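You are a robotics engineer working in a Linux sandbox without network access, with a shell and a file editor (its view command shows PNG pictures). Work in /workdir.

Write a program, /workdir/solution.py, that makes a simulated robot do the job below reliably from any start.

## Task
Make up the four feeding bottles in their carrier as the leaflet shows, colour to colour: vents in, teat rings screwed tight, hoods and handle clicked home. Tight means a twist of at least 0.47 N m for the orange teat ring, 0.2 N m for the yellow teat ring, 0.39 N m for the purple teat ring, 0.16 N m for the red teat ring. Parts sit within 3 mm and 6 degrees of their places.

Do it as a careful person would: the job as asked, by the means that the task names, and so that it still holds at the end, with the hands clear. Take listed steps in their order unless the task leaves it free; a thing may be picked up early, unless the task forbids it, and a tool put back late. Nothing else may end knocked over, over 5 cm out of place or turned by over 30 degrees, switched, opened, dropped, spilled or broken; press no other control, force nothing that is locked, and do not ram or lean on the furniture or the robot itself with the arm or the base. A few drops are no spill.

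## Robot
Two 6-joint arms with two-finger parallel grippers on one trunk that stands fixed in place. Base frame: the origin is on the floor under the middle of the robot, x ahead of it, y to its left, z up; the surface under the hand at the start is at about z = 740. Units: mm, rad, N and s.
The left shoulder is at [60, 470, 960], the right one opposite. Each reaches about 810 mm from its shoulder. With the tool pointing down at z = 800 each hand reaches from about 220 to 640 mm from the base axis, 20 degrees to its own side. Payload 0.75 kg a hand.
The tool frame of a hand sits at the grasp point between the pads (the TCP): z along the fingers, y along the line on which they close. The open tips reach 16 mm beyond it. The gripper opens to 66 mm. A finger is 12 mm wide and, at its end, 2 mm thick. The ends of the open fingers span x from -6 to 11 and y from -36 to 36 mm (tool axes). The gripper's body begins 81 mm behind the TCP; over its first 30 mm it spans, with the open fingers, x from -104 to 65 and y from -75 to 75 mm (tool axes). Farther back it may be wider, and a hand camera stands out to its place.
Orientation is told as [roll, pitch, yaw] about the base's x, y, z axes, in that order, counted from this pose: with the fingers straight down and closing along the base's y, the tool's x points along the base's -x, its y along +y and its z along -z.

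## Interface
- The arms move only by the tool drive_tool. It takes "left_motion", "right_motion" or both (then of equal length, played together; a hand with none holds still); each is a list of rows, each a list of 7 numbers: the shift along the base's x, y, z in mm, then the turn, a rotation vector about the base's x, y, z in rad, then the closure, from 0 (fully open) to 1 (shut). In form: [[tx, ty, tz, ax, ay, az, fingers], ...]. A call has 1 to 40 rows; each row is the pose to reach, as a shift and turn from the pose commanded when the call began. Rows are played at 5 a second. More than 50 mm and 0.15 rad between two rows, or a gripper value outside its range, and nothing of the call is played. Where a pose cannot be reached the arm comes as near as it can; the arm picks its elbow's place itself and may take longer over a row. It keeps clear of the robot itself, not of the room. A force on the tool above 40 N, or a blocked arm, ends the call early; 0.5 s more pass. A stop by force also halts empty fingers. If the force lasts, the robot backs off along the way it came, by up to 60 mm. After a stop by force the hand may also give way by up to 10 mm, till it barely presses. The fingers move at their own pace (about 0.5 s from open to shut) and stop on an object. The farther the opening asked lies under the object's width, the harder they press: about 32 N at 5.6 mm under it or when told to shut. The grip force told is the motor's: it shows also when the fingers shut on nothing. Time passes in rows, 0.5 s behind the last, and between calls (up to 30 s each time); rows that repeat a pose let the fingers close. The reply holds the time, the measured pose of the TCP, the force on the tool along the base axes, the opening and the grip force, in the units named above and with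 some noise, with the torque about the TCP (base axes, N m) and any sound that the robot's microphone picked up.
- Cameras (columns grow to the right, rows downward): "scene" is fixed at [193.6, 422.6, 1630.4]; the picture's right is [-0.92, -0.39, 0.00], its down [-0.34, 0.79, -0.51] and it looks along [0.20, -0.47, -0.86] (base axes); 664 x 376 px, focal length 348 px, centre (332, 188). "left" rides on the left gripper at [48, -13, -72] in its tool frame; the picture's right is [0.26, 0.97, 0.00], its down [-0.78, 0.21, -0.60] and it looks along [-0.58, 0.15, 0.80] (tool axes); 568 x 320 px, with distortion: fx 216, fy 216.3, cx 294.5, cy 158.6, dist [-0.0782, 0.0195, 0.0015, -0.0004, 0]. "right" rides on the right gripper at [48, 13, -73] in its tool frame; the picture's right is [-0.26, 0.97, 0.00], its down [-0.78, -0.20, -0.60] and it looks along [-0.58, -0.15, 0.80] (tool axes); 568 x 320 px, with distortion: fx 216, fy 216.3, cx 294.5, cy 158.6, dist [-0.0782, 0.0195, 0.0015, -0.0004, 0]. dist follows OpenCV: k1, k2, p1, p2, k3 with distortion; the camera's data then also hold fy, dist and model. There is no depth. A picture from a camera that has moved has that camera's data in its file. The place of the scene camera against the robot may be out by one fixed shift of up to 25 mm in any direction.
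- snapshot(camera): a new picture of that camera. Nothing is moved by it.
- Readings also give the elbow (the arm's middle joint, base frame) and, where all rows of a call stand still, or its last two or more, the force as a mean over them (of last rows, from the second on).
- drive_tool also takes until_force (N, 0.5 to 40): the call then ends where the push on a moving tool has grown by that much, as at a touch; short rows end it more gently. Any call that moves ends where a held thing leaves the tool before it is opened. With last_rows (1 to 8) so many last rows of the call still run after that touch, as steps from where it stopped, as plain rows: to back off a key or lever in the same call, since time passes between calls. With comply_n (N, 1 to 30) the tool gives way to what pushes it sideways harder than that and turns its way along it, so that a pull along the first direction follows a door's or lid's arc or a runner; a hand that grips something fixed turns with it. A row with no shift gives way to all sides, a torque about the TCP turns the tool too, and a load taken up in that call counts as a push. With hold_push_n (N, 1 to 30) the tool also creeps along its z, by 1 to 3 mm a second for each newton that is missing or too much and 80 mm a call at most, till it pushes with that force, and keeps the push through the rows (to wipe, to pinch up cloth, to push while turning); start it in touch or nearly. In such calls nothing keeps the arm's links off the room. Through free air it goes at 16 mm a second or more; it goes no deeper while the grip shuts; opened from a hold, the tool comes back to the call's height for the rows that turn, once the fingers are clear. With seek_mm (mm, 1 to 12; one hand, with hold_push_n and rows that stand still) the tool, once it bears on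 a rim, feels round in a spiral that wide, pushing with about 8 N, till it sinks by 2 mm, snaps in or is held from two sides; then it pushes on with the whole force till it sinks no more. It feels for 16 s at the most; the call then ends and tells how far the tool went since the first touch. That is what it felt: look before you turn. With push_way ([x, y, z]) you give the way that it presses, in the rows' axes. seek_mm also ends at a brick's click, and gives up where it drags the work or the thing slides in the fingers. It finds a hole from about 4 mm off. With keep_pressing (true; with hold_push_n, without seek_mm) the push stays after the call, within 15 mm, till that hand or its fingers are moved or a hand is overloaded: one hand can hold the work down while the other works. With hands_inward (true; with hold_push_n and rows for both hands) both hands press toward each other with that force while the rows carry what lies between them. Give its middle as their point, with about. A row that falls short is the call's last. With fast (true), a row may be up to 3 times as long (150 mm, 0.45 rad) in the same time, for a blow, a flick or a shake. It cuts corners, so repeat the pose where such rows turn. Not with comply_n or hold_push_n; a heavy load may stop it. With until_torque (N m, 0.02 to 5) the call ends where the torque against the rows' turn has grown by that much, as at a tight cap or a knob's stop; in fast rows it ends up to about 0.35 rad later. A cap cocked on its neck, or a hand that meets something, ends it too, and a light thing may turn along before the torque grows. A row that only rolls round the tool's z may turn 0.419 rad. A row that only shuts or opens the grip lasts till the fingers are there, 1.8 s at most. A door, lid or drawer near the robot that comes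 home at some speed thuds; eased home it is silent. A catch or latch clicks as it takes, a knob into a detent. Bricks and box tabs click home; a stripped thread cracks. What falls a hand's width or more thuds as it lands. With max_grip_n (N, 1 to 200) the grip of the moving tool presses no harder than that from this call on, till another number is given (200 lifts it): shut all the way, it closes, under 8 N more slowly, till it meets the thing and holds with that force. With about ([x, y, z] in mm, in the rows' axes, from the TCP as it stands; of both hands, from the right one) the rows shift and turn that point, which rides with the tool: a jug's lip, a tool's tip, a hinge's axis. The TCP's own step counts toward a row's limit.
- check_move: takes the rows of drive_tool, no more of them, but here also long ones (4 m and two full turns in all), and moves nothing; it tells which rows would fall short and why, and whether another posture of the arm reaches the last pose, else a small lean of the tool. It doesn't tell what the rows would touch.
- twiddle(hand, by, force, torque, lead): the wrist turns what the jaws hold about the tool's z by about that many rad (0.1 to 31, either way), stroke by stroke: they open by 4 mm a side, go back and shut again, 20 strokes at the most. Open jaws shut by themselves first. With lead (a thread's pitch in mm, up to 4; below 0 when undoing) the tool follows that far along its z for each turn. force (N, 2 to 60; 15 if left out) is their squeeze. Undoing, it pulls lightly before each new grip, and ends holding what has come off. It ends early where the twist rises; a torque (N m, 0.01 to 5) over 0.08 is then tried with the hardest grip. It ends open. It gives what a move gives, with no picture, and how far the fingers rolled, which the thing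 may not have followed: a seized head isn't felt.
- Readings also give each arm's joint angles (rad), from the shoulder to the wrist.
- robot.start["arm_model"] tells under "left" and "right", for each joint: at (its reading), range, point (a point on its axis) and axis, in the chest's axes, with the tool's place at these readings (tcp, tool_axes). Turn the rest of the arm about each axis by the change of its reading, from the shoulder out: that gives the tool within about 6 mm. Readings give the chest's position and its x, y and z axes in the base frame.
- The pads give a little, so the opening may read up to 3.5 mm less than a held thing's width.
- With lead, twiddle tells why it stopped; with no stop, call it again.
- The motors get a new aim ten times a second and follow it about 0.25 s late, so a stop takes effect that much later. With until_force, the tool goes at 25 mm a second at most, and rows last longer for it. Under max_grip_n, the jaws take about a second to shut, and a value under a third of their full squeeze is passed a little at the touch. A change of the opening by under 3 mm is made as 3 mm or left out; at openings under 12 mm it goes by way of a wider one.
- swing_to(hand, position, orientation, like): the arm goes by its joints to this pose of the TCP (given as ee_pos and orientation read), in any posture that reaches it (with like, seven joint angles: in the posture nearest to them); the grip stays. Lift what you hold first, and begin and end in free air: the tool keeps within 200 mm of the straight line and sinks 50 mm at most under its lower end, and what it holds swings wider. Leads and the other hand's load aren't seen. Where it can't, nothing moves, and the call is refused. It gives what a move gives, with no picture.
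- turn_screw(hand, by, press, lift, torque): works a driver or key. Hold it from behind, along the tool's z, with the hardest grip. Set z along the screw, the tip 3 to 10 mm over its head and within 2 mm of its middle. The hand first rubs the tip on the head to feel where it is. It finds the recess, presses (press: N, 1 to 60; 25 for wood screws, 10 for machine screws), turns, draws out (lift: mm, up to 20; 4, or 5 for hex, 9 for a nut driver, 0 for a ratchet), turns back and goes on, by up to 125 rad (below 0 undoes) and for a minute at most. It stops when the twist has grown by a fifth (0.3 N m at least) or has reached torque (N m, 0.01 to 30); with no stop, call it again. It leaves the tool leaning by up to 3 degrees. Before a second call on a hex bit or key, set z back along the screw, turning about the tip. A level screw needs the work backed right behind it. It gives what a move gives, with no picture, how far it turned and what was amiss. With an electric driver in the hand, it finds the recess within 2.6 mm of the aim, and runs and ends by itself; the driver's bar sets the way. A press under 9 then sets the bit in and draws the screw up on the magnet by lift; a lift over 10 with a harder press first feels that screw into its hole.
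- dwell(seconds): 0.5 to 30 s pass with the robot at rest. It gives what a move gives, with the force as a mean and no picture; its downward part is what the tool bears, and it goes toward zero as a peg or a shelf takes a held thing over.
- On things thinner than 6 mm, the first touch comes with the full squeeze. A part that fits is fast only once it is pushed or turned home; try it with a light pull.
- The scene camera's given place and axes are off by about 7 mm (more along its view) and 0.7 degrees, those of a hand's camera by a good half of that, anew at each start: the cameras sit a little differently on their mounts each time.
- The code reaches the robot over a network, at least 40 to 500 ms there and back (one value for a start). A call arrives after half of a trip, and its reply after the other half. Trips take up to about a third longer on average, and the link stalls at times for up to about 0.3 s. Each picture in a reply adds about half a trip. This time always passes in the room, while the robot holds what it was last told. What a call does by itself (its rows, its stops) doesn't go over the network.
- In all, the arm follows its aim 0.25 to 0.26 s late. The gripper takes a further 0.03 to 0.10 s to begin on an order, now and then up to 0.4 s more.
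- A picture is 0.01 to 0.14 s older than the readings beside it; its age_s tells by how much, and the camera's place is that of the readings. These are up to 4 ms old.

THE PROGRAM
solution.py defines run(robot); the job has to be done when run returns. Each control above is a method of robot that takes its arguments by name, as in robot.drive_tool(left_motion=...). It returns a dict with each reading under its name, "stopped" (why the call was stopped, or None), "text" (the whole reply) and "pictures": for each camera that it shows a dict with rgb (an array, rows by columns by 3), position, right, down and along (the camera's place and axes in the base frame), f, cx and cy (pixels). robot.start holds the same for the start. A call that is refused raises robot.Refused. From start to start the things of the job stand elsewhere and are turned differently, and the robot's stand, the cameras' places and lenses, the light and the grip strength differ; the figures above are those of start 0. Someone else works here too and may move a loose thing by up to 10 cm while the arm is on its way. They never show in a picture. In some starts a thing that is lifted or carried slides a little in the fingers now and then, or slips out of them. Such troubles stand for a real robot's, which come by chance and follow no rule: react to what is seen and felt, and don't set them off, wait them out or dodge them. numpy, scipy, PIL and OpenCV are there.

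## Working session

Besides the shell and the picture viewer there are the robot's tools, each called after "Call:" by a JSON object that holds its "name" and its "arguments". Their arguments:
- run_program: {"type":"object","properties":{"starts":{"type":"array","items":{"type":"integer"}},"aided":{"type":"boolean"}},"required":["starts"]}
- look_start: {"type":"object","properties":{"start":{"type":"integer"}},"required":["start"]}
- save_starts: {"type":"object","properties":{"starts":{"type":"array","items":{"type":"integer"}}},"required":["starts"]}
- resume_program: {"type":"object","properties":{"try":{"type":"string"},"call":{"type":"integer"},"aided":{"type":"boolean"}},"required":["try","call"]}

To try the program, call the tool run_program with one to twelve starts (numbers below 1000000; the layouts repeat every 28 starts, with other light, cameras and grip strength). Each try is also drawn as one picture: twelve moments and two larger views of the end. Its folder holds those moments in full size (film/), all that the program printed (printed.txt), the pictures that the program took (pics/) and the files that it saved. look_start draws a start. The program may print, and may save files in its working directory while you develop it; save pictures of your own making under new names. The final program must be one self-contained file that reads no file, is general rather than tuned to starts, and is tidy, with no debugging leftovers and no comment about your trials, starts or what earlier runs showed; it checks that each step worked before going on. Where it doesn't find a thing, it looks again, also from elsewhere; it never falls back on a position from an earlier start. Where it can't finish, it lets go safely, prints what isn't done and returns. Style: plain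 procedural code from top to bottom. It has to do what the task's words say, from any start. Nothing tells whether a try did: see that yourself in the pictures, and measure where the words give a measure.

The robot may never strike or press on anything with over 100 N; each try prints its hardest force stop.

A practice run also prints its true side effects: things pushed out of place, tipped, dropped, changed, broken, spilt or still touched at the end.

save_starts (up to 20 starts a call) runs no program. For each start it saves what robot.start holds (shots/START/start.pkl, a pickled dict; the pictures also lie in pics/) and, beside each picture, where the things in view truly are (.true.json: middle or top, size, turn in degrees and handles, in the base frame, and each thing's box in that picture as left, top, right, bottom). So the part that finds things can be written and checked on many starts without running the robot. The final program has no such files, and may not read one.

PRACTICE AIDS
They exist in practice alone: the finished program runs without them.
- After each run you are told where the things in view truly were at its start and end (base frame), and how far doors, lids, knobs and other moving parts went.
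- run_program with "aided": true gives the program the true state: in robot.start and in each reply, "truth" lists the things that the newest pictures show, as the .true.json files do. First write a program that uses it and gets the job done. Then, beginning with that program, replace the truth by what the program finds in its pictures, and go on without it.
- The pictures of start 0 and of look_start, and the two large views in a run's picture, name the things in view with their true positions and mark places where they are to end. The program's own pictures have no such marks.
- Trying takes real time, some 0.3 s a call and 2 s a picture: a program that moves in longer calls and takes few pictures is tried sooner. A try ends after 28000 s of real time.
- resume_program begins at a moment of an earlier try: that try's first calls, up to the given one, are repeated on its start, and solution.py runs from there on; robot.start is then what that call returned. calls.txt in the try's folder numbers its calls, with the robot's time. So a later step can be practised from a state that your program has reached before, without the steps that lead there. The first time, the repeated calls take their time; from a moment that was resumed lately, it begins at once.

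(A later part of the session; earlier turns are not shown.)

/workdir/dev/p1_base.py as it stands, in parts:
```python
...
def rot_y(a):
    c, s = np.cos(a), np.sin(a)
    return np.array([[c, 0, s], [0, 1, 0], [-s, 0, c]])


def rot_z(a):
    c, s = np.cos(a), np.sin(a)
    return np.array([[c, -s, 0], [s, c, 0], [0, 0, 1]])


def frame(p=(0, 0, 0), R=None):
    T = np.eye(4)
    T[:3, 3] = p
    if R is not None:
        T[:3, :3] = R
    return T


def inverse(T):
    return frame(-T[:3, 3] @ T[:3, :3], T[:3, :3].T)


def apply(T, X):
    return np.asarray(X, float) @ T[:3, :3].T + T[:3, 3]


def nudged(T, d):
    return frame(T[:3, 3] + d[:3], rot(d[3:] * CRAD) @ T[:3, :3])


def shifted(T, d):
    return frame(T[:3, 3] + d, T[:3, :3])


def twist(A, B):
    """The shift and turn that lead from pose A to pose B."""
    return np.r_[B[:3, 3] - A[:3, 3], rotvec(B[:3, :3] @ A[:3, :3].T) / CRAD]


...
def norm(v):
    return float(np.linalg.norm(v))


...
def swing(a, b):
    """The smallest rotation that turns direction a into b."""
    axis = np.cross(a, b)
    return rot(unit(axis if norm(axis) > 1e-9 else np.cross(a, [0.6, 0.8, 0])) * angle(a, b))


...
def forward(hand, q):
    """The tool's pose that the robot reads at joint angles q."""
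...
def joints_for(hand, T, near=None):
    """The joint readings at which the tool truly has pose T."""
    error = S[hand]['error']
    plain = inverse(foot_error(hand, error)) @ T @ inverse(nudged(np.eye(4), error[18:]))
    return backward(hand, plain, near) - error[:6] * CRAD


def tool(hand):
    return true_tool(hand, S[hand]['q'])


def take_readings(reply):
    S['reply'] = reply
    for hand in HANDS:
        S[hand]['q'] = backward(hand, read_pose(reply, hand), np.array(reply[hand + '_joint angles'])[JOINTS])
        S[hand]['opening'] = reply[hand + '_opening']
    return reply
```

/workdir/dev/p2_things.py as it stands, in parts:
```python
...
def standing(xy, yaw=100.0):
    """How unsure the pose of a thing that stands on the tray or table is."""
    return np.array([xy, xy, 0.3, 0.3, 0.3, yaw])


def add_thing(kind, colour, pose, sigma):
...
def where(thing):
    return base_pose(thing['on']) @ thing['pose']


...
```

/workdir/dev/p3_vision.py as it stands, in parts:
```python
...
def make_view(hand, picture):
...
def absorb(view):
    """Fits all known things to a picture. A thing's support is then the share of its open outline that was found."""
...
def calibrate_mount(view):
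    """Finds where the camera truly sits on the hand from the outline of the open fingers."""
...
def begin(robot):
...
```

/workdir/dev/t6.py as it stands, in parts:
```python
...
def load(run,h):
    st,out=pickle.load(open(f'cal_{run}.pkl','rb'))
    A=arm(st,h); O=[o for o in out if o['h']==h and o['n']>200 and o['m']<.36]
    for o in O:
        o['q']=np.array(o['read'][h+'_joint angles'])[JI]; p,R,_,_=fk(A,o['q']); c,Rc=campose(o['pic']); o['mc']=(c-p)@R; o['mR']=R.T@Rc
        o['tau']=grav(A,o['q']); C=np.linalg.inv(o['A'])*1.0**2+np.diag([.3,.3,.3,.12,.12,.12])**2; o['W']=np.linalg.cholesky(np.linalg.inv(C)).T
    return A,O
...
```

```bash
cd /workdir; cat dev/dv.py; cat dev/xlib.py; cat dev/t12.py; cat dev/mont.py
```

```text
# dev helpers: load the parts into this namespace
import os
os.environ['OMP_NUM_THREADS']='1';os.environ['OPENBLAS_NUM_THREADS']='1'
import glob,pickle,json,time,sys,types
for _f in sorted(glob.glob('/workdir/dev/p[0-9]_*.py')): exec(compile(open(_f).read(),_f,'exec'))
from mont import mont
cv2.setNumThreads(1)
np.set_printoptions(precision=2,suppress=True,linewidth=190)
def fake(start): return types.SimpleNamespace(start=start)
def from_truth(T,sig=10):
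    d={t['name']:np.array(t['centre'],float) for t in T}; T=list(T)
    if 'red hood' not in d and 'purple hood' in d: T.append(dict(name='red hood',centre=d['purple hood']+(d['purple teat ring']-d['yellow teat ring'])/3,tilt=0,yaw=0))
    for t in T:
        n=t['name']; c=n.split()[0]; xy=t['centre'][:2]
        k='carrier' if 'carrier' in n else 'bottle' if 'banded' in n else 'ring' if 'ring' in n else 'hood' if 'hood' in n else 'vent' if 'vent' in n else None
        if k is None or t['tilt']>3: continue
        th=add_thing(k,c,frame((*xy,TABLE if k=='carrier' else TRAY),rot_z(np.radians(t['yaw']))),standing(sig,10)); th['truth']=np.array(t['centre'])
def overlay(view,s=1.15,some=None,hid=False):
    im=cv2.resize((np.clip(view['image'],0,1)[...,::-1]**.8*255).astype(np.uint8),None,fx=s,fy=s,interpolation=cv2.INTER_CUBIC)
    if hid:
        cs,_=cv2.findContours(cv2.resize(view['hidden'],im.shape[1::-1]).round().astype(np.uint8),cv2.RETR_LIST,cv2.CHAIN_APPROX_NONE); cv2.drawContours(im,cs,-1,(255,0,255),1)
    for thing,points,normal,inner in expected_edges(view,some or S['things']):
        uv=pixels(view,apply(where(thing),points)); f,good,free=find_edges(view,uv,normal,inner,2); r=((uv-f)*normal).sum(1)
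        for a,e,g in zip(uv,r,good): cv2.circle(im,tuple(np.int32(((a+.5)*s-.5)*16)),11,(0,0,255) if not g else (0,255,0) if abs(e)<.7 else (255,255,255) if e>0 else (0,0,0),-1,cv2.LINE_AA,4)
    return im
import numpy as np, time, pickle, cv2
from scipy.spatial.transform import Rotation as Rot
np.set_printoptions(precision=2,suppress=True,linewidth=160)
R0=np.diag([-1.,1.,-1.])
class G: pass
G.log=[]
def rpy2R(a): return Rot.from_euler('xyz',a).as_matrix()@R0
def R2rpy(R): return Rot.from_matrix(R@R0).as_euler('xyz')
def rotv(v): return Rot.from_rotvec(v).as_matrix()
def init(robot):
    G.robot=robot; G.r=robot.start; G.grip={h:1-robot.start[h+'_opening']/66 if robot.start[h+'_grip_force']<3 else 1. for h in('left','right')}
    for h in G.grip: G.grip[h]=float(np.clip(G.grip[h],0,1))
    G.n=0
def call(name,**k):
    r=getattr(G.robot,name)(**k); G.n+=1
    if 'left_ee_pos' in r: G.r=r
    G.log.append((G.n,name,k,{a:b for a,b in r.items() if a!='pictures'}))
    return r
def pose(h): return np.array(G.r[h+'_ee_pos']),rpy2R(G.r[h+'_orientation'])
def brief(h,tag=''):
    r=G.r
    extra=[l for l in r['text'].split('\n') if not l.startswith(('left_','right_','chest','time_s','left joints','right joints'))]
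    print(f"[{G.n}] {tag} t={r['time_s']} p={r[h+'_ee_pos']} o={r[h+'_orientation']} F={r.get(h+'_mean force',r[h+'_ft_force'])} T={r[h+'_torque']} op={r[h+'_opening']} gf={r[h+'_grip_force']}",r['stopped'] or '',*extra)
def shift(h,d,rv=(0,0,0),grip=None,step=30,astep=0.14,hold=1,**k):
    d=np.array(d,float); rv=np.array(rv,float)
    if grip is not None: G.grip[h]=grip
    n=int(max(1,np.ceil(np.linalg.norm(d)/step),np.ceil(np.linalg.norm(rv)/astep)))
    rows=[[*(d*i/n),*(rv*i/n),G.grip[h]] for i in range(1,n+1)]
    rows+= [rows[-1]]*hold
    return call('drive_tool',**{h+'_motion':[[float(x) for x in r] for r in rows[:40]]},**k)
def move(h,p,R=None,fix=1,**k):
    for i in range(1+fix):
        p0,Rc=pose(h)
        if R is None: R=Rc
        r=shift(h,np.array(p)-p0,Rot.from_matrix(R@Rc.T).as_rotvec(),**k)
        if r['stopped']: break
    return r
def snap(cam,tag=''):
    r=call('snapshot',camera=cam); pic=r['pictures'][cam]
    G.pics.append(dict(n=G.n,tag=tag,cam=cam,pic=pic,read={a:b for a,b in G.r.items() if a not in('pictures','text')},truth=r.get('truth')))
    return pic
G.pics=[]
def save():
    pickle.dump(dict(log=G.log,pics=G.pics,start=G.robot.start),open('log.pkl','wb'))
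from dv import *
D=pickle.load(open(f'/workdir/runs/{sys.argv[1]}/log.pkl','rb')); st=D['start']; begin(fake(st))
for h in HANDS: print(calibrate_mount(make_view(h,st['pictures'][h])),S[h]['error'][12:18],twist(forward(h,S[h]['q']),read_pose(st,h)))
from_truth(st['truth'],.5); out=[]
for k,e in enumerate(D['pics']):
    if e['tag']=='b' or e['cam']=='scene': continue
    t0=time.time(); take_readings(e['read']); v=make_view(e['cam'],e['pic']); C0=true_tool(v['hand'],v['q']); absorb(v)
    if k%2==0: print(k,e['cam'],twist(C0,true_tool(v['hand'],v['q'])),S[e['cam']]['error'][18:],np.array([t['support'] for t in S['things'] if t['points']]).round(1),[t['name'] for t in S['things'] if t['missed']],round(time.time()-t0,2))
    if k in(0,17,18,34,45,60): out.append(overlay(v,hid=True))
for h in HANDS: print(S[h]['error'])
mont(out,'/workdir/v/a.png',3)
import cv2, numpy as np, sys
def mont(files,out,cols=2,scale=1.0,labels=None):
    ims=[]
    for i,f in enumerate(files):
        im=cv2.imread(f) if isinstance(f,str) else f
        if scale!=1: im=cv2.resize(im,None,fx=scale,fy=scale,interpolation=cv2.INTER_CUBIC)
        im=im.copy()
        t=labels[i] if labels else (f[-28:] if isinstance(f,str) else str(i))
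        cv2.putText(im,t,(3,14),0,0.45,(0,0,0),3);cv2.putText(im,t,(3,14),0,0.45,(0,255,255),1)
        ims.append(im)
    h=max(i.shape[0] for i in ims);w=max(i.shape[1] for i in ims)
    rows=(len(ims)+cols-1)//cols
    o=np.zeros((rows*h,cols*w,3),np.uint8)
    for k,im in enumerate(ims):
        r,c=divmod(k,cols);o[r*h:r*h+im.shape[0],c*w:c*w+im.shape[1]]=im
    cv2.imwrite(out,o)
if __name__=='__main__':
    mont(sys.argv[4:],sys.argv[1],int(sys.argv[2]),float(sys.argv[3]))
```

View /workdir/start0/pics/000_scene.png

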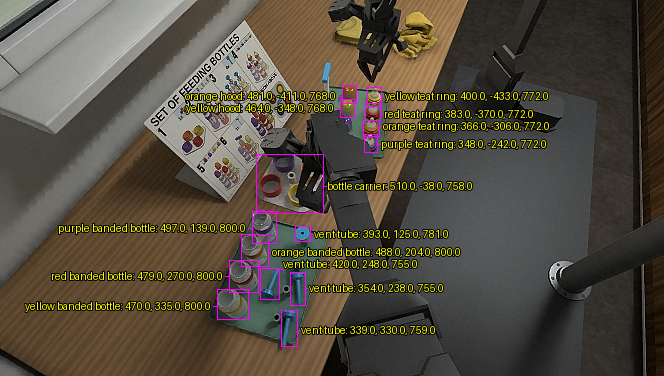

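```bash
cd /workdir; ls runs/005_start25 runs/005_start25/pics | head -80; cat shots/25/pics/*scene*.true.json | head -c 2500; cat dev/x1.py; cat dev/x2.py
```

```text
runs/005_start25:
calls.txt
film
film.png
log.pkl
pics
printed.txt
solution.py

runs/005_start25/pics:
000_left.json
000_left.png
000_right.json
000_right.png
000_scene.json
000_scene.png
005_right.json
005_right.png
008_right.json
008_right.png
012_right.json
012_right.png
015_right.json
015_right.png
019_right.json
019_right.png
022_right.json
022_right.png
026_right.json
026_right.png
030_right.json
030_right.png
033_right.json
033_right.png
037_right.json
037_right.png
041_right.json
041_right.png
044_right.json
044_right.png
048_left.json
048_left.png
051_left.json
051_left.png
055_left.json
055_left.png
058_left.json
058_left.png
062_left.json
062_left.png
065_left.json
065_left.png
069_left.json
069_left.png
072_left.json
072_left.png
079_right.json
079_right.png
082_right.json
082_right.png
084_scene.json
084_scene.png
{"time_s": 0.0, "things": [{"name": "bottle carrier", "centre": [428.0, -18.0, 758.0], "size": [176.0, 176.0, 36.0], "yaw": -82.0, "tilt": 0, "foot_top_z": [740.0, 776.0], "box": [299, 150, 385, 216]}, {"name": "orange banded bottle", "centre": [481.0, 211.0, 800.0], "size": [52.0, 50.0, 112.0], "yaw": -97.0, "tilt": 0, "foot_top_z": [744.0, 856.0], "box": [342, 85, 362, 130]}, {"name": "vent tube", "centre": [413.0, 363.0, 755.0], "size": [36.0, 36.0, 74.0], "yaw": 44.0, "tilt": 80, "foot_top_z": [728.0, 782.0], "box": [311, 90, 335, 102]}, {"name": "yellow banded bottle", "centre": [498.0, 342.0, 800.0], "size": [52.0, 50.0, 112.0], "yaw": -97.0, "tilt": 0, "foot_top_z": [744.0, 856.0], "box": [343, 61, 361, 102]}, {"name": "vent tube", "centre": [404.0, 318.0, 755.0], "size": [36.0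, 36.0, 74.0], "yaw": -90.0, "tilt": 79, "foot_top_z": [724.0, 787.0], "box": [306, 93, 333, 107]}, {"name": "purple banded bottle", "centre": [473.0, 146.0, 800.0], "size": [52.0, 50.0, 112.0], "yaw": -97.0, "tilt": 0, "foot_top_z": [744.0, 856.0], "box": [341, 98, 363, 145]}, {"name": "vent tube", "centre": [337.0, 211.0, 755.0], "size": [36.0, 36.0, 74.0], "yaw": 165.0, "tilt": 80, "foot_top_z": [724.0, 786.0], "box": [292, 110, 304, 136]}, {"name": "red banded bottle", "centre": [489.0, 277.0, 800.0], "size": [52.0, 50.0, 112.0], "yaw": -97.0, "tilt": 0, "foot_top_z": [744.0, 856.0], "box": [342, 73, 362, 116]}, {"name": "vent tube", "centre": [368.0, 159.0, 781.0], "size": [36.0, 36.0, 74.0], "yaw": 83.0, "tilt": 0, "foot_top_z": [744.0, 818.0], "box": [302, 111, 316, 128]}, {"name": "orange teat ring", "centre": [345.0, -269.0, 772.0], "size": [49.0, 48.0, 57.0], "yaw": 90.0, "tilt": 0, "foot_top_z": [744.0, 801.0], "box": [296, 257, 323, 289]}, {"name": "orange hood", "centre": [428.0, -401.0, 768.0], "size": [49.0, 48.0, 48.0], "yaw": 90.0, "tilt": 0, "foot_top_z": [744.0, 792.0], "box": [351, 318, 381, 356]}, {"name": "yellow teat ring", "centre": [344.0, -401.0, 772.0], "size": [49.0, 48.0, 57.0], "yaw": 90.0, "tilt": 0, "foot_top_z": [744.0, 801.0], "box": [299, 326, 329, 361]}, {"name": "yellow hood", "centre": [428.0, -335.0, 768.0], "size": [49.0, 48.0, 48.0], "yaw": 90.0, "tilt": 0, "foot_top_z": [744.0, 792.0], "box": [346, 283, 375, 318]}, {"name": "purple teat ring", "centre": [345.0, -203.0, 772.0], "size": [49.0, 48.0, 57.0], "yaw": 90.0, "tilt": 0, "foot_top_z": [744.0, 801.0], "box": [295, 229, 321, 259]}, {"name": "purple hood", "centre": [429.0, -269.0,def run(robot):
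    init(robot)
    try:
        move('left',[330,330,1020],rpy2R([0,0,0]),fix=0)
        for p,o in [([345,-300,900],[0,0,0]),([345,-270,840],[0,0,0]),([280,-300,860],[0,-0.5,0]),([300,-230,830],[0,-0.6,0]),([330,-300,1000],[0,-0.4,0]),([330,-120,1000],[0,0,0]),
                    ([400,-18,950],[0,0.3,0]),([428,-18,870],[0,0,0]),([428,-18,820],[0,0.2,0]),([340,-18,830],[0,-0.5,0]),([330,-100,1000],[0,0,0]),([300,-300,1020],[0,0,0])]:
            move('right',p,rpy2R(o)); brief('right'); snap('right')
        for p,o in [([400,250,980],[0,0.3,0]),([470,250,910],[0,0,0]),([390,250,880],[0,-0.5,0]),([370,160,880],[0,-0.2,0]),([340,211,860],[0,0,0]),([400,330,900],[0,0.2,0]),([400,100,950],[0,0,0]),([428,-18,900],[0,0,0])]:
            move('left',p,rpy2R(o)); brief('left'); snap('left')
        move('left',[330,0,1000],rpy2R([0,0,0]))
        move('right',[330,-250,1000],rpy2R([0,-0.7,1.57])); brief('right'); snap('right')
        move('left',[330,0,1000],rpy2R([0,0,-1.57])); snap('right'); snap('scene')
    finally: save()
def run(robot):
    init(robot); rng=np.random.default_rng(1)
    T=robot.start['truth']; get=lambda n:np.array([t['centre'] for t in T if n in t['name']])
    car=get('carrier')[0]
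    try:
      for h,o,park,look in [('right','left',[300,400,1050],[get('purple teat')[0],car,get('orange teat')[0]]),('left','right',[300,-400,1050],[car,get('purple banded')[0],(car+get('purple banded')[0])/2])]:
        move(o,park,rpy2R([0,0,0]),fix=0)
        A=arm(robot.start,h); n=0
        while n<26:
            R=rotv([rng.uniform(-.5,.5),rng.uniform(-.5,.5),0])@rpy2R([0,0,rng.uniform(-1.9,1.9)])
            L=look[n%3]; ray=R@np.array([-.25,0,.97]); c=L-ray*rng.uniform(260,340); p=c-R@[48,0,-72]
            q,err=ik(A,p,R,np.array(G.r[h+'_joint angles'])[JI])
            if err>.1 or p[2]<985 or p[0]>480 or p[0]<250 or abs(q[5])>2.8 or q[4]<.4: continue
            n+=1
            move(h,p,R,fix=0,grip=[0,0,0,.5,1,.25,.75][n%7] if n>8 else 0); snap(h,'a')
            if n in(3,6):
                for d in ([15,0,0],[-15,0,0],[0,15,0],[0,-15,0]):
                    shift(h,d,np.array(d)*.01); shift(h,-np.array(d),-np.array(d)*.01); snap(h,'b')
    finally: save()
```

```bash
cd /workdir; P=runs/005_start25/pics; python3 dev/mont.py v/a.png 2 1.5 $P/012_right.png $P/019_right.png $P/079_right.png $P/033_right.png $P/055_left.png $P/062_left.png
```

```text
(no output)
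```

View /workdir/v/a.png

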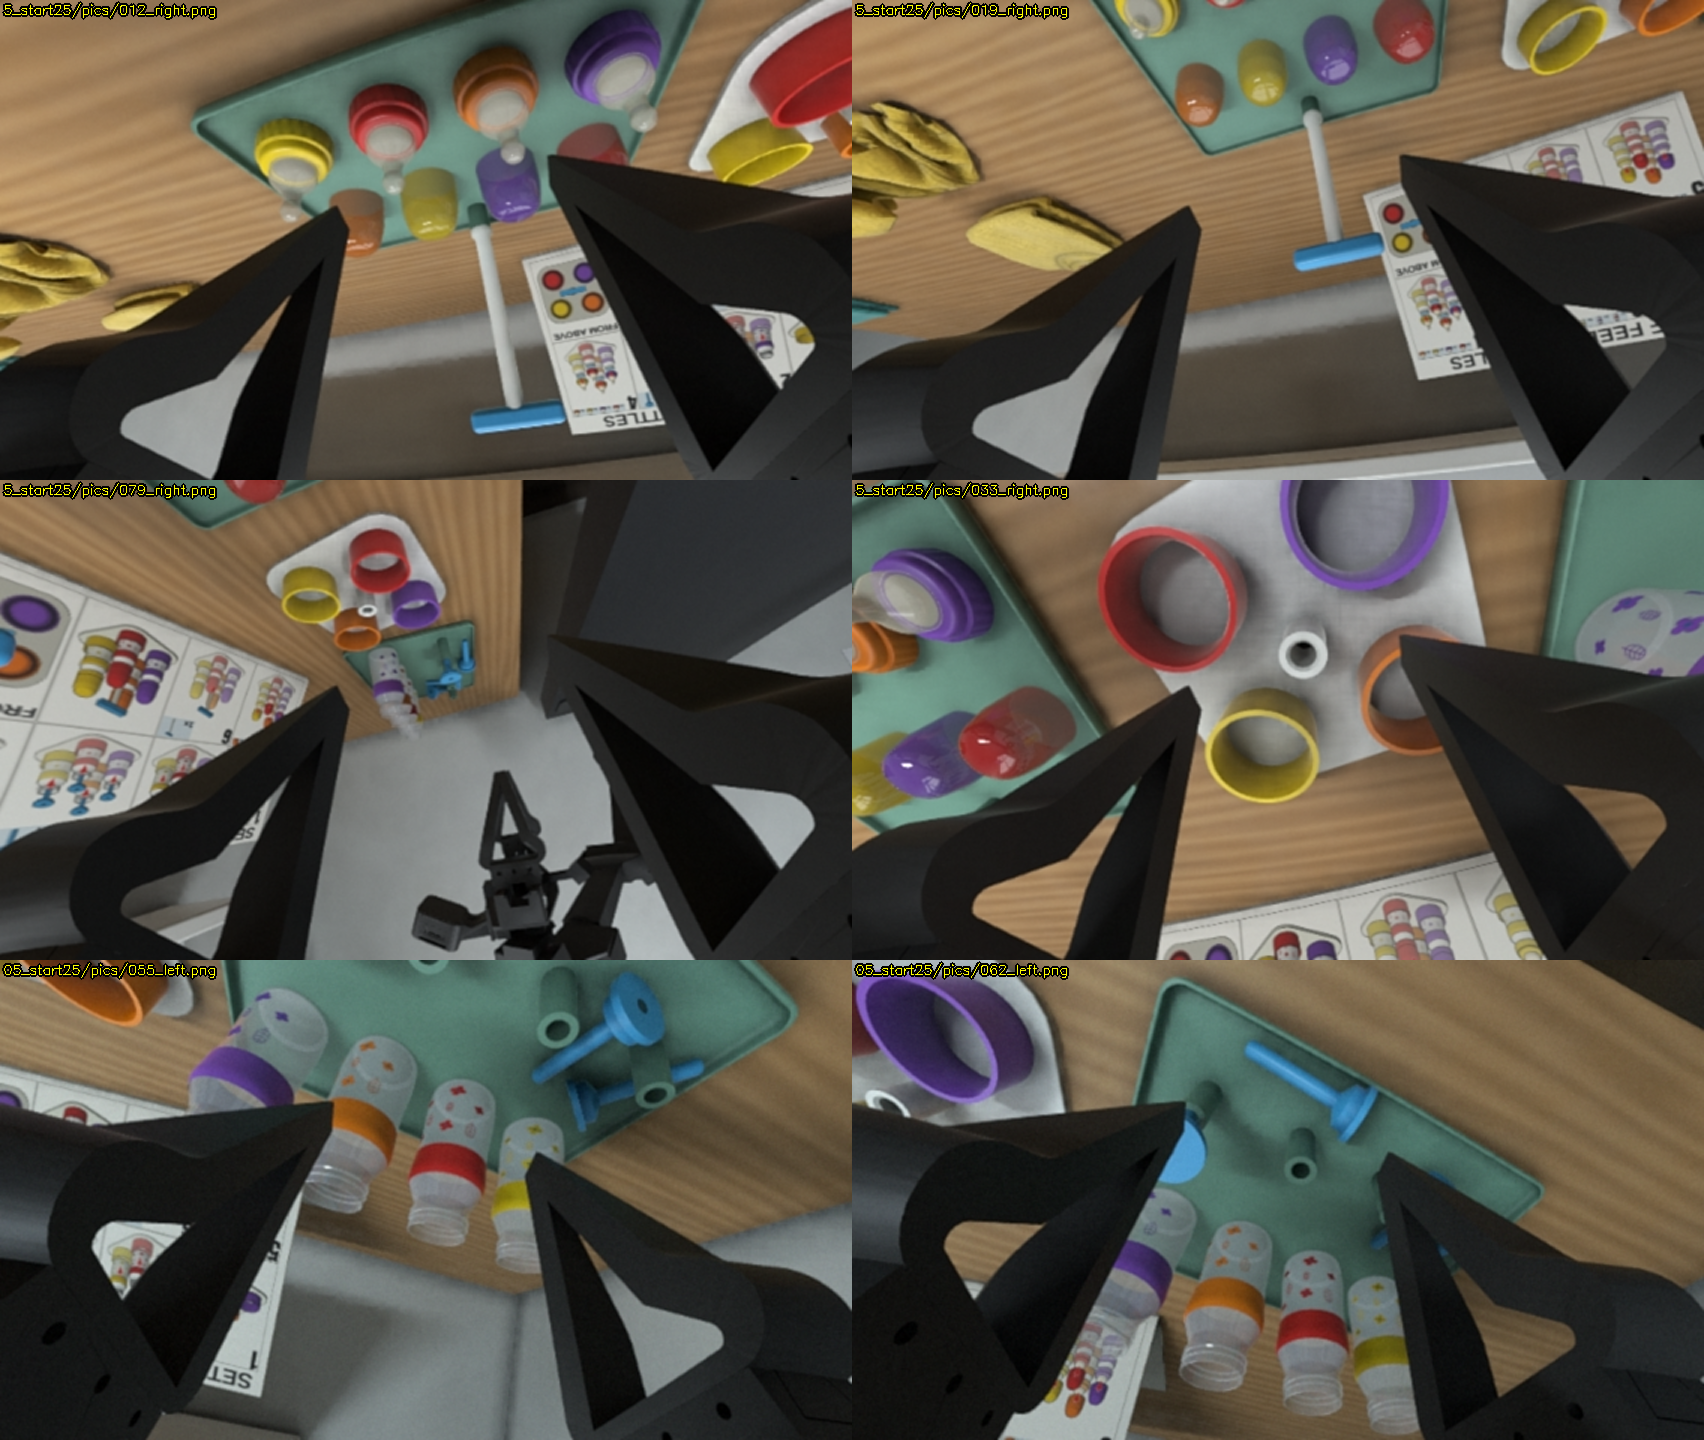

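```bash
cd /workdir; cat > dev/p4_motion.py <<'EOF'


# ---------------------------------------------------------------- moving

def between(A, B, share):
    return nudged(A, twist(A, B) * share)


def track(hand, waypoints, step=30.0, spin=0.13):
    """True tool poses, one for each row, along straight lines through the waypoints."""
    poses = [tool(hand)]
    for B in waypoints:
        A, d = poses[-1], twist(poses[-1], B)
        n = int(max(1, np.ceil(norm(d[:3]) / step), np.ceil(norm(d[3:]) * CRAD / spin)))
        poses += [between(A, B, k / n) for k in range(1, n + 1)]
    return poses[1:]


def rows_for(hand, poses):
    q = S[hand]['q']
    now, rows = forward(hand, q), []
    for T in poses:
        q = joints_for(hand, T, q)
        d = twist(now, forward(hand, q))
        rows.append([*map(float, d[:3]), *map(float, d[3:] * CRAD), S[hand]['closure']])
    return rows


def drive(hand, rows, **options):
    return take_readings(S['robot'].drive_tool(**{hand + '_motion': rows}, **options))


def move(hand, *waypoints, step=30.0, spin=0.13, **options):
    poses = track(hand, waypoints, step, spin)
    for k in range(0, len(poses), 20):
        part = poses[k:k + 20]
        reply = drive(hand, rows_for(hand, part + part[-1:]), **options)
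        if reply['stopped']:
            break
    return reply


def settle(hand, T, within=0.7, tries=4):
    for _ in range(tries):
        d = twist(tool(hand), T)
        if norm(d[:3]) < within and norm(d[3:]) < within:
            break
        move(hand, T)


def set_grip(hand, opening, **options):
    S[hand]['closure'] = float(np.clip(1 - opening / OPEN, 0, 1))
    return drive(hand, [[0, 0, 0, 0, 0, 0, S[hand]['closure']]] * 2, **options)


def look(hand):
    return absorb(make_view(hand, S['robot'].snapshot(camera=hand)['pictures'][hand]))


def grasp_pose(point, azimuth, tilt, flip=False):
    """The fingers close level; they point down and, by tilt, toward the azimuth. The camera is behind unless flipped."""
    R = rot_z(azimuth) @ rot_y(-tilt) @ DOWN_TOOL @ rot_z(np.pi * flip)
    return frame(point - 3.0 * R[:, 0], R)
EOF
cat > dev/dbg.py <<'EOF'


# ---- dev only
import pickle, time, os
np.set_printoptions(precision=1,suppress=True,linewidth=190)
class Spy:
    def __init__(s,r): s.r=r; s.start=r.start; s.Refused=r.Refused; s.n=0; s.log=[]; s.last=r.start
    def __getattr__(s,name):
        def f(**k):
            r=getattr(s.r,name)(**k); s.n+=1
            if 'left_ee_pos' in r: s.last=r
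            s.log.append((s.n,name,k,r)); 
            if r.get('truth'): s.truth=r['truth']
            return r
        return f
def brief(h,tag=''):
    r=S['reply']; T=tool(h)
    extra=[l for l in r['text'].split('\n') if l and not l.startswith(('left_','right_','chest','time_s','left joints','right joints'))]
    print(f"[{S['robot'].n}] {tag} t={r['time_s']} p={T[:3,3]} yaw={np.degrees(np.arctan2(-T[0,1],T[1,1])):.0f} F={r.get(h+'_mean force',r[h+'_ft_force'])} T={r[h+'_torque']} op={r[h+'_opening']} gf={r[h+'_grip_force']}",r['stopped'] or '',*extra)
def checkpoint(name):
    pickle.dump(({k:v for k,v in S.items() if k!='robot'},S['robot'].n),open(f'ck_{name}.pkl','wb')); print('checkpoint',name,S['robot'].n)
def restore(robot,path):
    d,n=pickle.load(open(path,'rb')); S.clear(); S.update(d); S['robot']=robot; robot.n=n
    if 'left_ee_pos' in robot.start: take_readings(robot.start)
def savelog(robot): pickle.dump(dict(log=robot.log,start=robot.start),open('log.pkl','wb'))
def from_truth(T,sig=10):
    d={t['name']:np.array(t['centre'],float) for t in T}; T=list(T)
    if 'red hood' not in d and 'purple hood' in d: T.append(dict(name='red hood',centre=d['purple hood']+(d['purple teat ring']-d['yellow teat ring'])/3,tilt=0,yaw=0))
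    for t in T:
        n=t['name']; c=n.split()[0]; xy=t['centre'][:2]
        k='carrier' if 'carrier' in n else 'bottle' if 'banded' in n else 'ring' if 'ring' in n else 'hood' if 'hood' in n else 'vent' if 'vent' in n else None
        if k is None or t['tilt']>3: continue
        th=add_thing(k,c,frame((*xy,TABLE if k=='carrier' else TRAY),rot_z(np.radians(t['yaw']))),standing(sig,10)); th['truth']=np.array(t['centre'])
def tell(*names):
    r=S['robot'].snapshot(camera='scene')
    for t in r.get('truth') or []:
        if any(n in t['name'] for n in names): print('    truth',t['name'],t['centre'],'yaw',t['yaw'],'tilt',t['tilt'],t['foot_top_z'])
def outward(hand,p): d=np.array(p)-S[hand]['shoulder']; return np.arctan2(d[1],d[0])
def hold(thing,hand): put(thing,hand,where(thing),np.array([2,2,2,4,4,4.]))
EOF
cat > dev/mk.sh <<'EOF'
#!/bin/bash
# mk.sh [extra files]: builds solution.py
cd /workdir; cat dev/p[0-9]_*.py "$@" > solution.py; python3 -m py_compile solution.py
EOF
chmod +x dev/mk.sh
cat > dev/x3.py <<'EOF'
def run(robot):
    robot=Spy(robot); begin(robot)
    try:
        for h in HANDS: calibrate_mount(make_view(h,robot.start['pictures'][h]))
        from_truth(robot.start['truth'],.6)
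        L,R='left','right'
        move(L,grasp_pose(np.array([400,250,1000.]),-.5,0)); look(L)
        move(R,grasp_pose(np.array([380,-150,1000.]),.5,0)); look(R)
        move(R,grasp_pose(np.array([380,-250,920.]),0,0)); look(R)
        b=the('bottle','purple'); p=where(b)[:3,3]; az=-.6
        move(L,grasp_pose(p+UP*200,az,0)); look(L)
        move(L,grasp_pose(p+UP*140,az,0)); look(L); print(where(b)[:3,3],b['support'])
        G=grasp_pose(where(b)[:3,3]+UP*108,az,0)
        settle(L,shifted(G,UP*25)); move(L,G,step=10); settle(L,G); brief(L,'at neck'); look(L)
        set_grip(L,0); brief(L,'shut'); hold(b,L); look(L); print(b['pose'])
        move(L,shifted(tool(L),UP*70)); look(L); brief(L,'up'); print(b['pose'],b['support'])
        s=apply(where(the('carrier')),(*SOCKETS['purple'],0))
        B=where(b); want=frame(s+UP*50,swing(B[:3,2],UP)@B[:3,:3])
        T=want@inverse(b['pose']); move(L,shifted(T,UP*20),T); look(L)
        s=apply(where(the('carrier')),(*SOCKETS['purple'],0));B=where(b); want=frame(s+UP*45,swing(B[:3,2],UP)@B[:3,:3]); T=want@inverse(b['pose']); settle(L,T); brief(L,'over'); look(L); look(R); tell('purple banded','carrier'); print(where(b)[:3,3],s)
        checkpoint('over')
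        for k in range(5):
            move(L,shifted(T,-UP*(10*k+10)),step=5,until_force=10); brief(L,'down %.1f'%where(b)[2,3])
        tell('purple banded','carrier')
        T=tool(L)
        for k in range(3):
            move(L,frame(T[:3,3],rot_z(-.2*(k+1))@T[:3,:3]),spin=.05); brief(L,'turn')
        tell('purple banded','carrier')
        set_grip(L,66); brief(L); put(b,the('carrier'),frame(s+UP*4.5),np.ones(6)*.5)
        move(L,shifted(tool(L),UP*60)); look(L); tell('purple banded','carrier'); checkpoint('bottle')
        v=the('vent'); p=where(v)[:3,3]
        move(L,grasp_pose(p+UP*170,az,0)); look(L)
        G=grasp_pose(where(v)[:3,3]+UP*85,az,0)
        settle(L,shifted(G,UP*25)); look(L); move(L,G,step=10); settle(L,G); brief(L,'at vent'); look(L)
        set_grip(L,0); brief(L,'shut'); hold(v,L); look(L)
        move(L,shifted(tool(L),UP*50),step=10); look(L); brief(L,'up'); print(v['pose'],v['support'])
        move(L,shifted(tool(L),UP*80))
        B=where(v); want=frame(where(b)[:3,3]+UP*120,swing(B[:3,2],UP)@B[:3,:3]); T=want@inverse(v['pose']); move(L,T); settle(L,T); look(L); look(R)
        move(L,shifted(T,-UP*70),step=15); look(L); brief(L,'in')
        for k in range(3):
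            move(L,shifted(T,-UP*(80+5*k)),step=3,until_force=8); brief(L,'down %.1f'%where(v)[2,3])
        set_grip(L,66); brief(L); put(v,b,where(b)@frame((0,0,40)),np.ones(6))
        move(L,shifted(tool(L),UP*60)); look(L); tell('purple banded','vent'); checkpoint('vent')
        move(L,grasp_pose(np.array([330,200,950.]),-1.2,.6)); look(L)
        r=the('ring','purple'); az=.3
        move(R,grasp_pose(where(r)[:3,3]+UP*100,az,0)); look(R)
        G=grasp_pose(where(r)[:3,3]+UP*19,az,0); settle(R,shifted(G,UP*50)); look(R); move(R,G,step=10); settle(R,G); brief(R,'at ring')
        set_grip(R,0); brief(R,'shut'); hold(r,R); look(R); move(R,shifted(tool(R),UP*150)); look(R); print(r['pose'],r['support'])
        B=where(r); want=frame(where(b)[:3,3]+UP*140,rot_z(1.2)@swing(B[:3,2],UP)@B[:3,:3]); T=want@inverse(r['pose']); move(R,T); look(R); look(L)
        want[:3,3]=where(b)[:3,3]+UP*122;  T=want@inverse(r['pose']); settle(R,T); look(R); look(L); brief(R,'over'); print(where(r)[:3,3],where(b)[:3,3]); tell('purple')
        checkpoint('ring')
    finally: savelog(robot)
EOF
dev/mk.sh dev/dbg.py dev/x3.py
```

```text
(no output)
```

Call:
{"name": "run_program", "arguments": {"starts": [25], "aided": true}}

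```text
start 25: the program ran to its end; ended at 125 s after 103 calls; force stops 0; side effects: feed ring purple is still touched; picture: runs/007_start25/film.png
truly, at the start (base frame, mm): bottle carrier middle [428.0, -18.0, 758.0], turned -82.0 degrees; orange banded bottle middle [481.0, 211.0, 800.0], turned -97.0 degrees; vent tube middle [413.0, 363.0, 755.0], turned 44.0 degrees; yellow banded bottle middle [498.0, 342.0, 800.0], turned -97.0 degrees; vent tube middle [404.0, 318.0, 755.0], turned -90.0 degrees; purple banded bottle middle [473.0, 146.0, 800.0], turned -97.0 degrees; vent tube middle [337.0, 211.0, 755.0], turned 165.0 degrees; red banded bottle middle [489.0, 277.0, 800.0], turned -97.0 degrees; vent tube middle [368.0, 159.0, 781.0], turned 83.0 degrees; orange teat ring middle [345.0, -269.0, 772.0], turned 90.0 degrees; orange hood middle [428.0, -401.0, 768.0], turned 90.0 degrees; yellow teat ring middle [344.0, -401.0, 772.0], turned 90.0 degrees; yellow hood middle [428.0, -335.0, 768.0], turned 90.0 degrees; purple teat ring middle [345.0, -203.0, 772.0], turned 90.0 degrees; purple hood middle [429.0, -269.0, 768.0], turned 90.0 degrees; red teat ring middle [344.0, -335.0, 772.0], turned 90.0 degrees
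truly, at the end (base frame, mm): bottle carrier middle [428.0, -18.0, 758.0], turned -82.0 degrees; orange banded bottle middle [479.0, 212.0, 800.0], turned -98.0 degrees; vent tube middle [412.0, 365.0, 755.0], turned 43.0 degrees; yellow banded bottle middle [497.0, 343.0, 800.0], turned -98.0 degrees; vent tube middle [404.0, 320.0, 755.0], turned -90.0 degrees; purple banded bottle middle [468.0, 144.0, 800.0], turned -88.0 degrees; vent tube middle [335.0, 214.0, 755.0], turned 164.0 degrees; red banded bottle middle [488.0, 277.0, 800.0], turned -98.0 degrees; vent tube middle [376.0, 22.0, 783.0], turned 82.0 degrees; orange teat ring middle [345.0, -269.0, 772.0], turned 90.0 degrees; orange hood middle [428.0, -401.0, 768.0], turned 90.0 degrees; yellow teat ring middle [344.0, -401.0, 772.0], turned 90.0 degrees; yellow hood middle [428.0, -335.0, 768.0], turned 90.0 degrees; purple teat ring middle [378.0, 22.0, 896.0], turned 159.0 degrees; purple hood middle [429.0, -269.0, 768.0], turned 90.0 degrees; red teat ring middle [344.0, -335.0, 772.0], turned 90.0 degrees
44.0, 856.0]
    truth carrier handle [488.0, -302.0, 841.0] yaw -90.0 tilt 0 [744.0, 938.0]
[44]  t=54.5 p=[377.9  22.3 838.3] yaw=-69 F=[-2.03, 2.43, -0.72] T=[0.01, 0.06, 0.05] op=65.5 gf=0.1 
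    truth bottle carrier [428.0, -18.0, 758.0] yaw -82.0 tilt 0 [740.0, 776.0]
    truth purple banded bottle [471.0, 143.0, 800.0] yaw -88.0 tilt 0 [744.0, 856.0]
    truth carrier handle [488.0, -302.0, 841.0] yaw -90.0 tilt 0 [744.0, 938.0]
checkpoint bottle 47
[59] at vent t=71.4 p=[369.7 158.5 827.3] yaw=-34 F=[-2.1, 2.1, -0.6] T=[0.05, -0.03, -0.03] op=65.5 gf=0.2 
[61] shut t=73.8 p=[369.3 158.  827.8] yaw=-34 F=[-2.32, 2.75, 0.49] T=[0.0, -0.04, -0.01] op=32.5 gf=32.2 
[64] up t=76.4 p=[367.6 159.8 867.6] yaw=-34 F=[-0.5, -0.2, -2.2] T=[-0.04, 0.01, -0.02] op=32.5 gf=32.6 
[[ 0.4  0.9  0.  -2.5]
 [ 0.9 -0.4  0.  -0. ]
 [ 0.   0.  -1.  85.8]
 [ 0.   0.   0.   1. ]] 0.5789473684210527
[71] in t=85.2 p=[378.9  18.7 886.7] yaw=-34 F=[0.7, -1.4, 2.0] T=[0.11, 0.0, 0.0] op=32.5 gf=32.0 
[72] down 783.5 t=88.0 p=[377.5  20.  869.7] yaw=-34 F=[1.1, -2.1, 1.8] T=[0.04, 0.05, 0.09] op=32.5 gf=32.6 
[73] down 778.5 t=89.3 p=[377.1  21.3 864.8] yaw=-35 F=[0.3, -1.4, 1.9] T=[0.06, 0.07, 0.06] op=32.5 gf=33.1 
[74] down 774.0 t=90.7 p=[377.   20.8 860.3] yaw=-35 F=[0.1, -1.2, 1.9] T=[0.05, 0.07, -0.02] op=32.5 gf=32.3 
[75]  t=92.0 p=[377.8  21.5 858. ] yaw=-35 F=[1.78, -2.19, 1.63] T=[0.01, 0.07, -0.07] op=65.9 gf=0.1 
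    truth vent tube [404.0, 320.0, 755.0] yaw -90.0 tilt 79 [724.0, 787.0]
    truth purple banded bottle [468.0, 144.0, 800.0] yaw -88.0 tilt 0 [744.0, 856.0]
    truth vent tube [335.0, 214.0, 755.0] yaw 164.0 tilt 79 [724.0, 787.0]
    truth vent tube [376.0, 22.0, 783.0] yaw 82.0 tilt 0 [746.0, 820.0]
checkpoint vent 78
[89] at ring t=108.7 p=[ 344.2 -202.4  760.5] yaw=17 F=[-0.6, 0.5, -2.7] T=[0.03, -0.09, -0.06] op=65.9 gf=0.1 
[90] shut t=110.6 p=[ 344.6 -202.3  761. ] yaw=18 F=[0.15, 0.36, -0.31] T=[-0.06, 0.06, -0.01] op=46.6 gf=32.9 
[[-0.3  1.  -0.  -0.4]
 [ 1.   0.3 -0.   0.4]
 [-0.  -0.  -1.  16.2]
 [ 0.   0.   0.   1. ]] 0.926829268292683
[102] over t=122.8 p=[378.8  20.8 884.7] yaw=86 F=[4.9, 7.3, -0.9] T=[-0.12, -0.01, -0.02] op=46.6 gf=33.0 
[378.7  21.9 868.3] [378.2  20.5 744.1]
    truth purple banded bottle [468.0, 144.0, 800.0] yaw -88.0 tilt 0 [744.0, 856.0]
    truth purple teat ring [378.0, 22.0, 896.0] yaw 159.0 tilt 3 [866.0, 926.0]
    truth purple hood [429.0, -269.0, 768.0] yaw 90.0 tilt 0 [744.0, 792.0]
checkpoint ring 103
```

```bash
cd /workdir; head -c 3000 runs/007_start25/printed.txt; P=runs/007_start25/pics; ls $P | grep png | tr '\n' ' '; python3 dev/mont.py v/a.png 3 1 $(ls $P/0{0,1,2}*_left.png | tail -n +3 | head -9)
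```

```text
[472.7 145.6 744. ] 0.9142857142857143
[19] at neck t=23.9 p=[475.3 144.6 851.4] yaw=-34 F=[-7.1, 6.1, -0.5] T=[0.01, -0.09, 0.01] op=65.9 gf=0.1 
[21] shut t=26.1 p=[475.3 144.4 851.5] yaw=-34 F=[-5.76, 4.69, 0.69] T=[0.0, -0.11, 0.03] op=39.5 gf=33.1 
[[ -0.5  -0.9  -0.    2.6]
 [ -0.9   0.5   0.   -1.2]
 [ -0.    0.   -1.  106.9]
 [  0.    0.    0.    1. ]]
[24] up t=28.7 p=[475.2 143.7 907. ] yaw=-34 F=[2.9, -1.7, 0.6] T=[0.04, 0.05, 0.02] op=0.0 gf=26.2 stopped in row 4 (left hand): the held thing left the tool; the commanded pose is now the measured one stopped in row 4 (left hand): the held thing left the tool; the commanded pose is now the measured one
[[ -0.5  -0.9  -0.    2.6]
 [ -0.9   0.5   0.   -1.2]
 [ -0.    0.   -1.  106.9]
 [  0.    0.    0.    1. ]] 0.0
[30] over t=37.1 p=[378.3  20.5 889.7] yaw=-35 F=[-1.9, 4.2, -2.4] T=[-0.08, 0.01, 0.02] op=0.0 gf=26.0 
    truth bottle carrier [428.0, -18.0, 758.0] yaw -82.0 tilt 0 [740.0, 776.0]
    truth purple banded bottle [471.0, 143.0, 800.0] yaw -88.0 tilt 0 [744.0, 856.0]
    truth carrier handle [488.0, -302.0, 841.0] yaw -90.0 tilt 0 [744.0, 938.0]
[376.5  22.6 782.9] [377.9  20.6 739.6]
checkpoint over 33
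[34] down 779.0 t=40.2 p=[380.5  16.2 886. ] yaw=-35 F=[5.1, -8.0, 0.6] T=[0.03, 0.08, 0.06] op=0.0 gf=25.9 
[35] down 768.1 t=41.8 p=[378.9  18.8 875. ] yaw=-35 F=[1.9, -3.4, 1.1] T=[-0.11, 0.01, -0.05] op=0.0 gf=25.5 
[36] down 761.5 t=43.3 p=[379.8  19.6 868.4] yaw=-35 F=[2.1, -2.4, 2.2] T=[0.09, 0.02, -0.02] op=0.0 gf=26.0 
[37] down 744.6 t=45.1 p=[378.7  20.4 851.5] yaw=-35 F=[0.4, 0.7, 2.1] T=[0.02, 0.07, -0.06] op=0.0 gf=26.0 
[38] down 735.2 t=46.4 p=[379.4  19.6 842.2] yaw=-35 F=[0.6, -0.7, 2.5] T=[0.0, 0.06, -0.03] op=0.0 gf=26.1 
    truth bottle carrier [428.0, -18.0, 758.0] yaw -82.0 tilt 0 [740.0, 776.0]
    truth purple banded bottle [471.0, 143.0, 800.0] yaw -88.0 tilt 0 [744.0, 856.0]
    truth carrier handle [488.0, -302.0, 841.0] yaw -90.0 tilt 0 [744.0, 938.0]
[40] turn t=48.6 p=[379.4  19.5 840.6] yaw=-46 F=[-1.2, -0.1, 1.2] T=[-0.05, 0.01, 0.08] op=0.0 gf=26.0 
[41] turn t=50.6 p=[378.4  20.6 836.7] yaw=-58 F=[2.5, -3.9, -0.4] T=[0.03, -0.04, 0.06] op=0.0 gf=26.0 
[42] turn t=52.5 p=[377.2  22.  838.2] yaw=-69 F=[-1.5, 1.1, 0.2] T=[0.09, -0.01, 0.05] op=0.0 gf=26.1 
    truth bottle carrier [428.0, -18.0, 758.0] yaw -82.0 tilt 0 [740.0, 776.0]
    truth purple banded bottle [471.0, 143.0, 800.0] yaw -88.0 tilt 0 [744.0, 856.0]
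    truth carrier handle [488.0, -302.0, 841.0] yaw -90.0 tilt 0 [744.0, 938.0]
[44]  t=54.5 p=[377.9  22.3 838.3] yaw=-69 F=[-2.03, 2.43, -0.72] T=[0.01, 0.06, 0.05] op=65.5 gf=0.1 
    truth bottle carrier [428.0, -18.0, 758.0] yaw -82.0 tilt 0 [740.0, 776.0]
    truth purple banded bottle [471.0, 143.0, 800.0] yaw -88.0 tilt 0 [744.0, 856.0]
    truth carrier handle [488.0, -302.0, 841.0] yaw -90.0 tilt 0 [744.0, 938.0]
checkpoint bottle 47
[59] at vent t=71.4 p=[369.7 158.5 827.3] yaw=-34 F=[-2.1, 2.1, -0.6] T=[0.05, -0.03, -0.03]000_left.png 000_right.png 000_scene.png 002_left.png 004_right.png 007_right.png 010_left.png 012_left.png 024_left.png 027_left.png 029_left.png 032_left.png 038_left.png 039_right.png 040_scene.png 047_scene.png 052_scene.png 055_left.png 056_scene.png 058_left.png 064_left.png 071_left.png 074_left.png 076_left.png 081_left.png 082_right.png 084_left.png 092_left.png 093_scene.png 095_left.png 098_right.png 100_right.png 108_right.png 111_right.png 114_right.png 115_left.png 120_right.png 122_left.png 123_scene.png 
```

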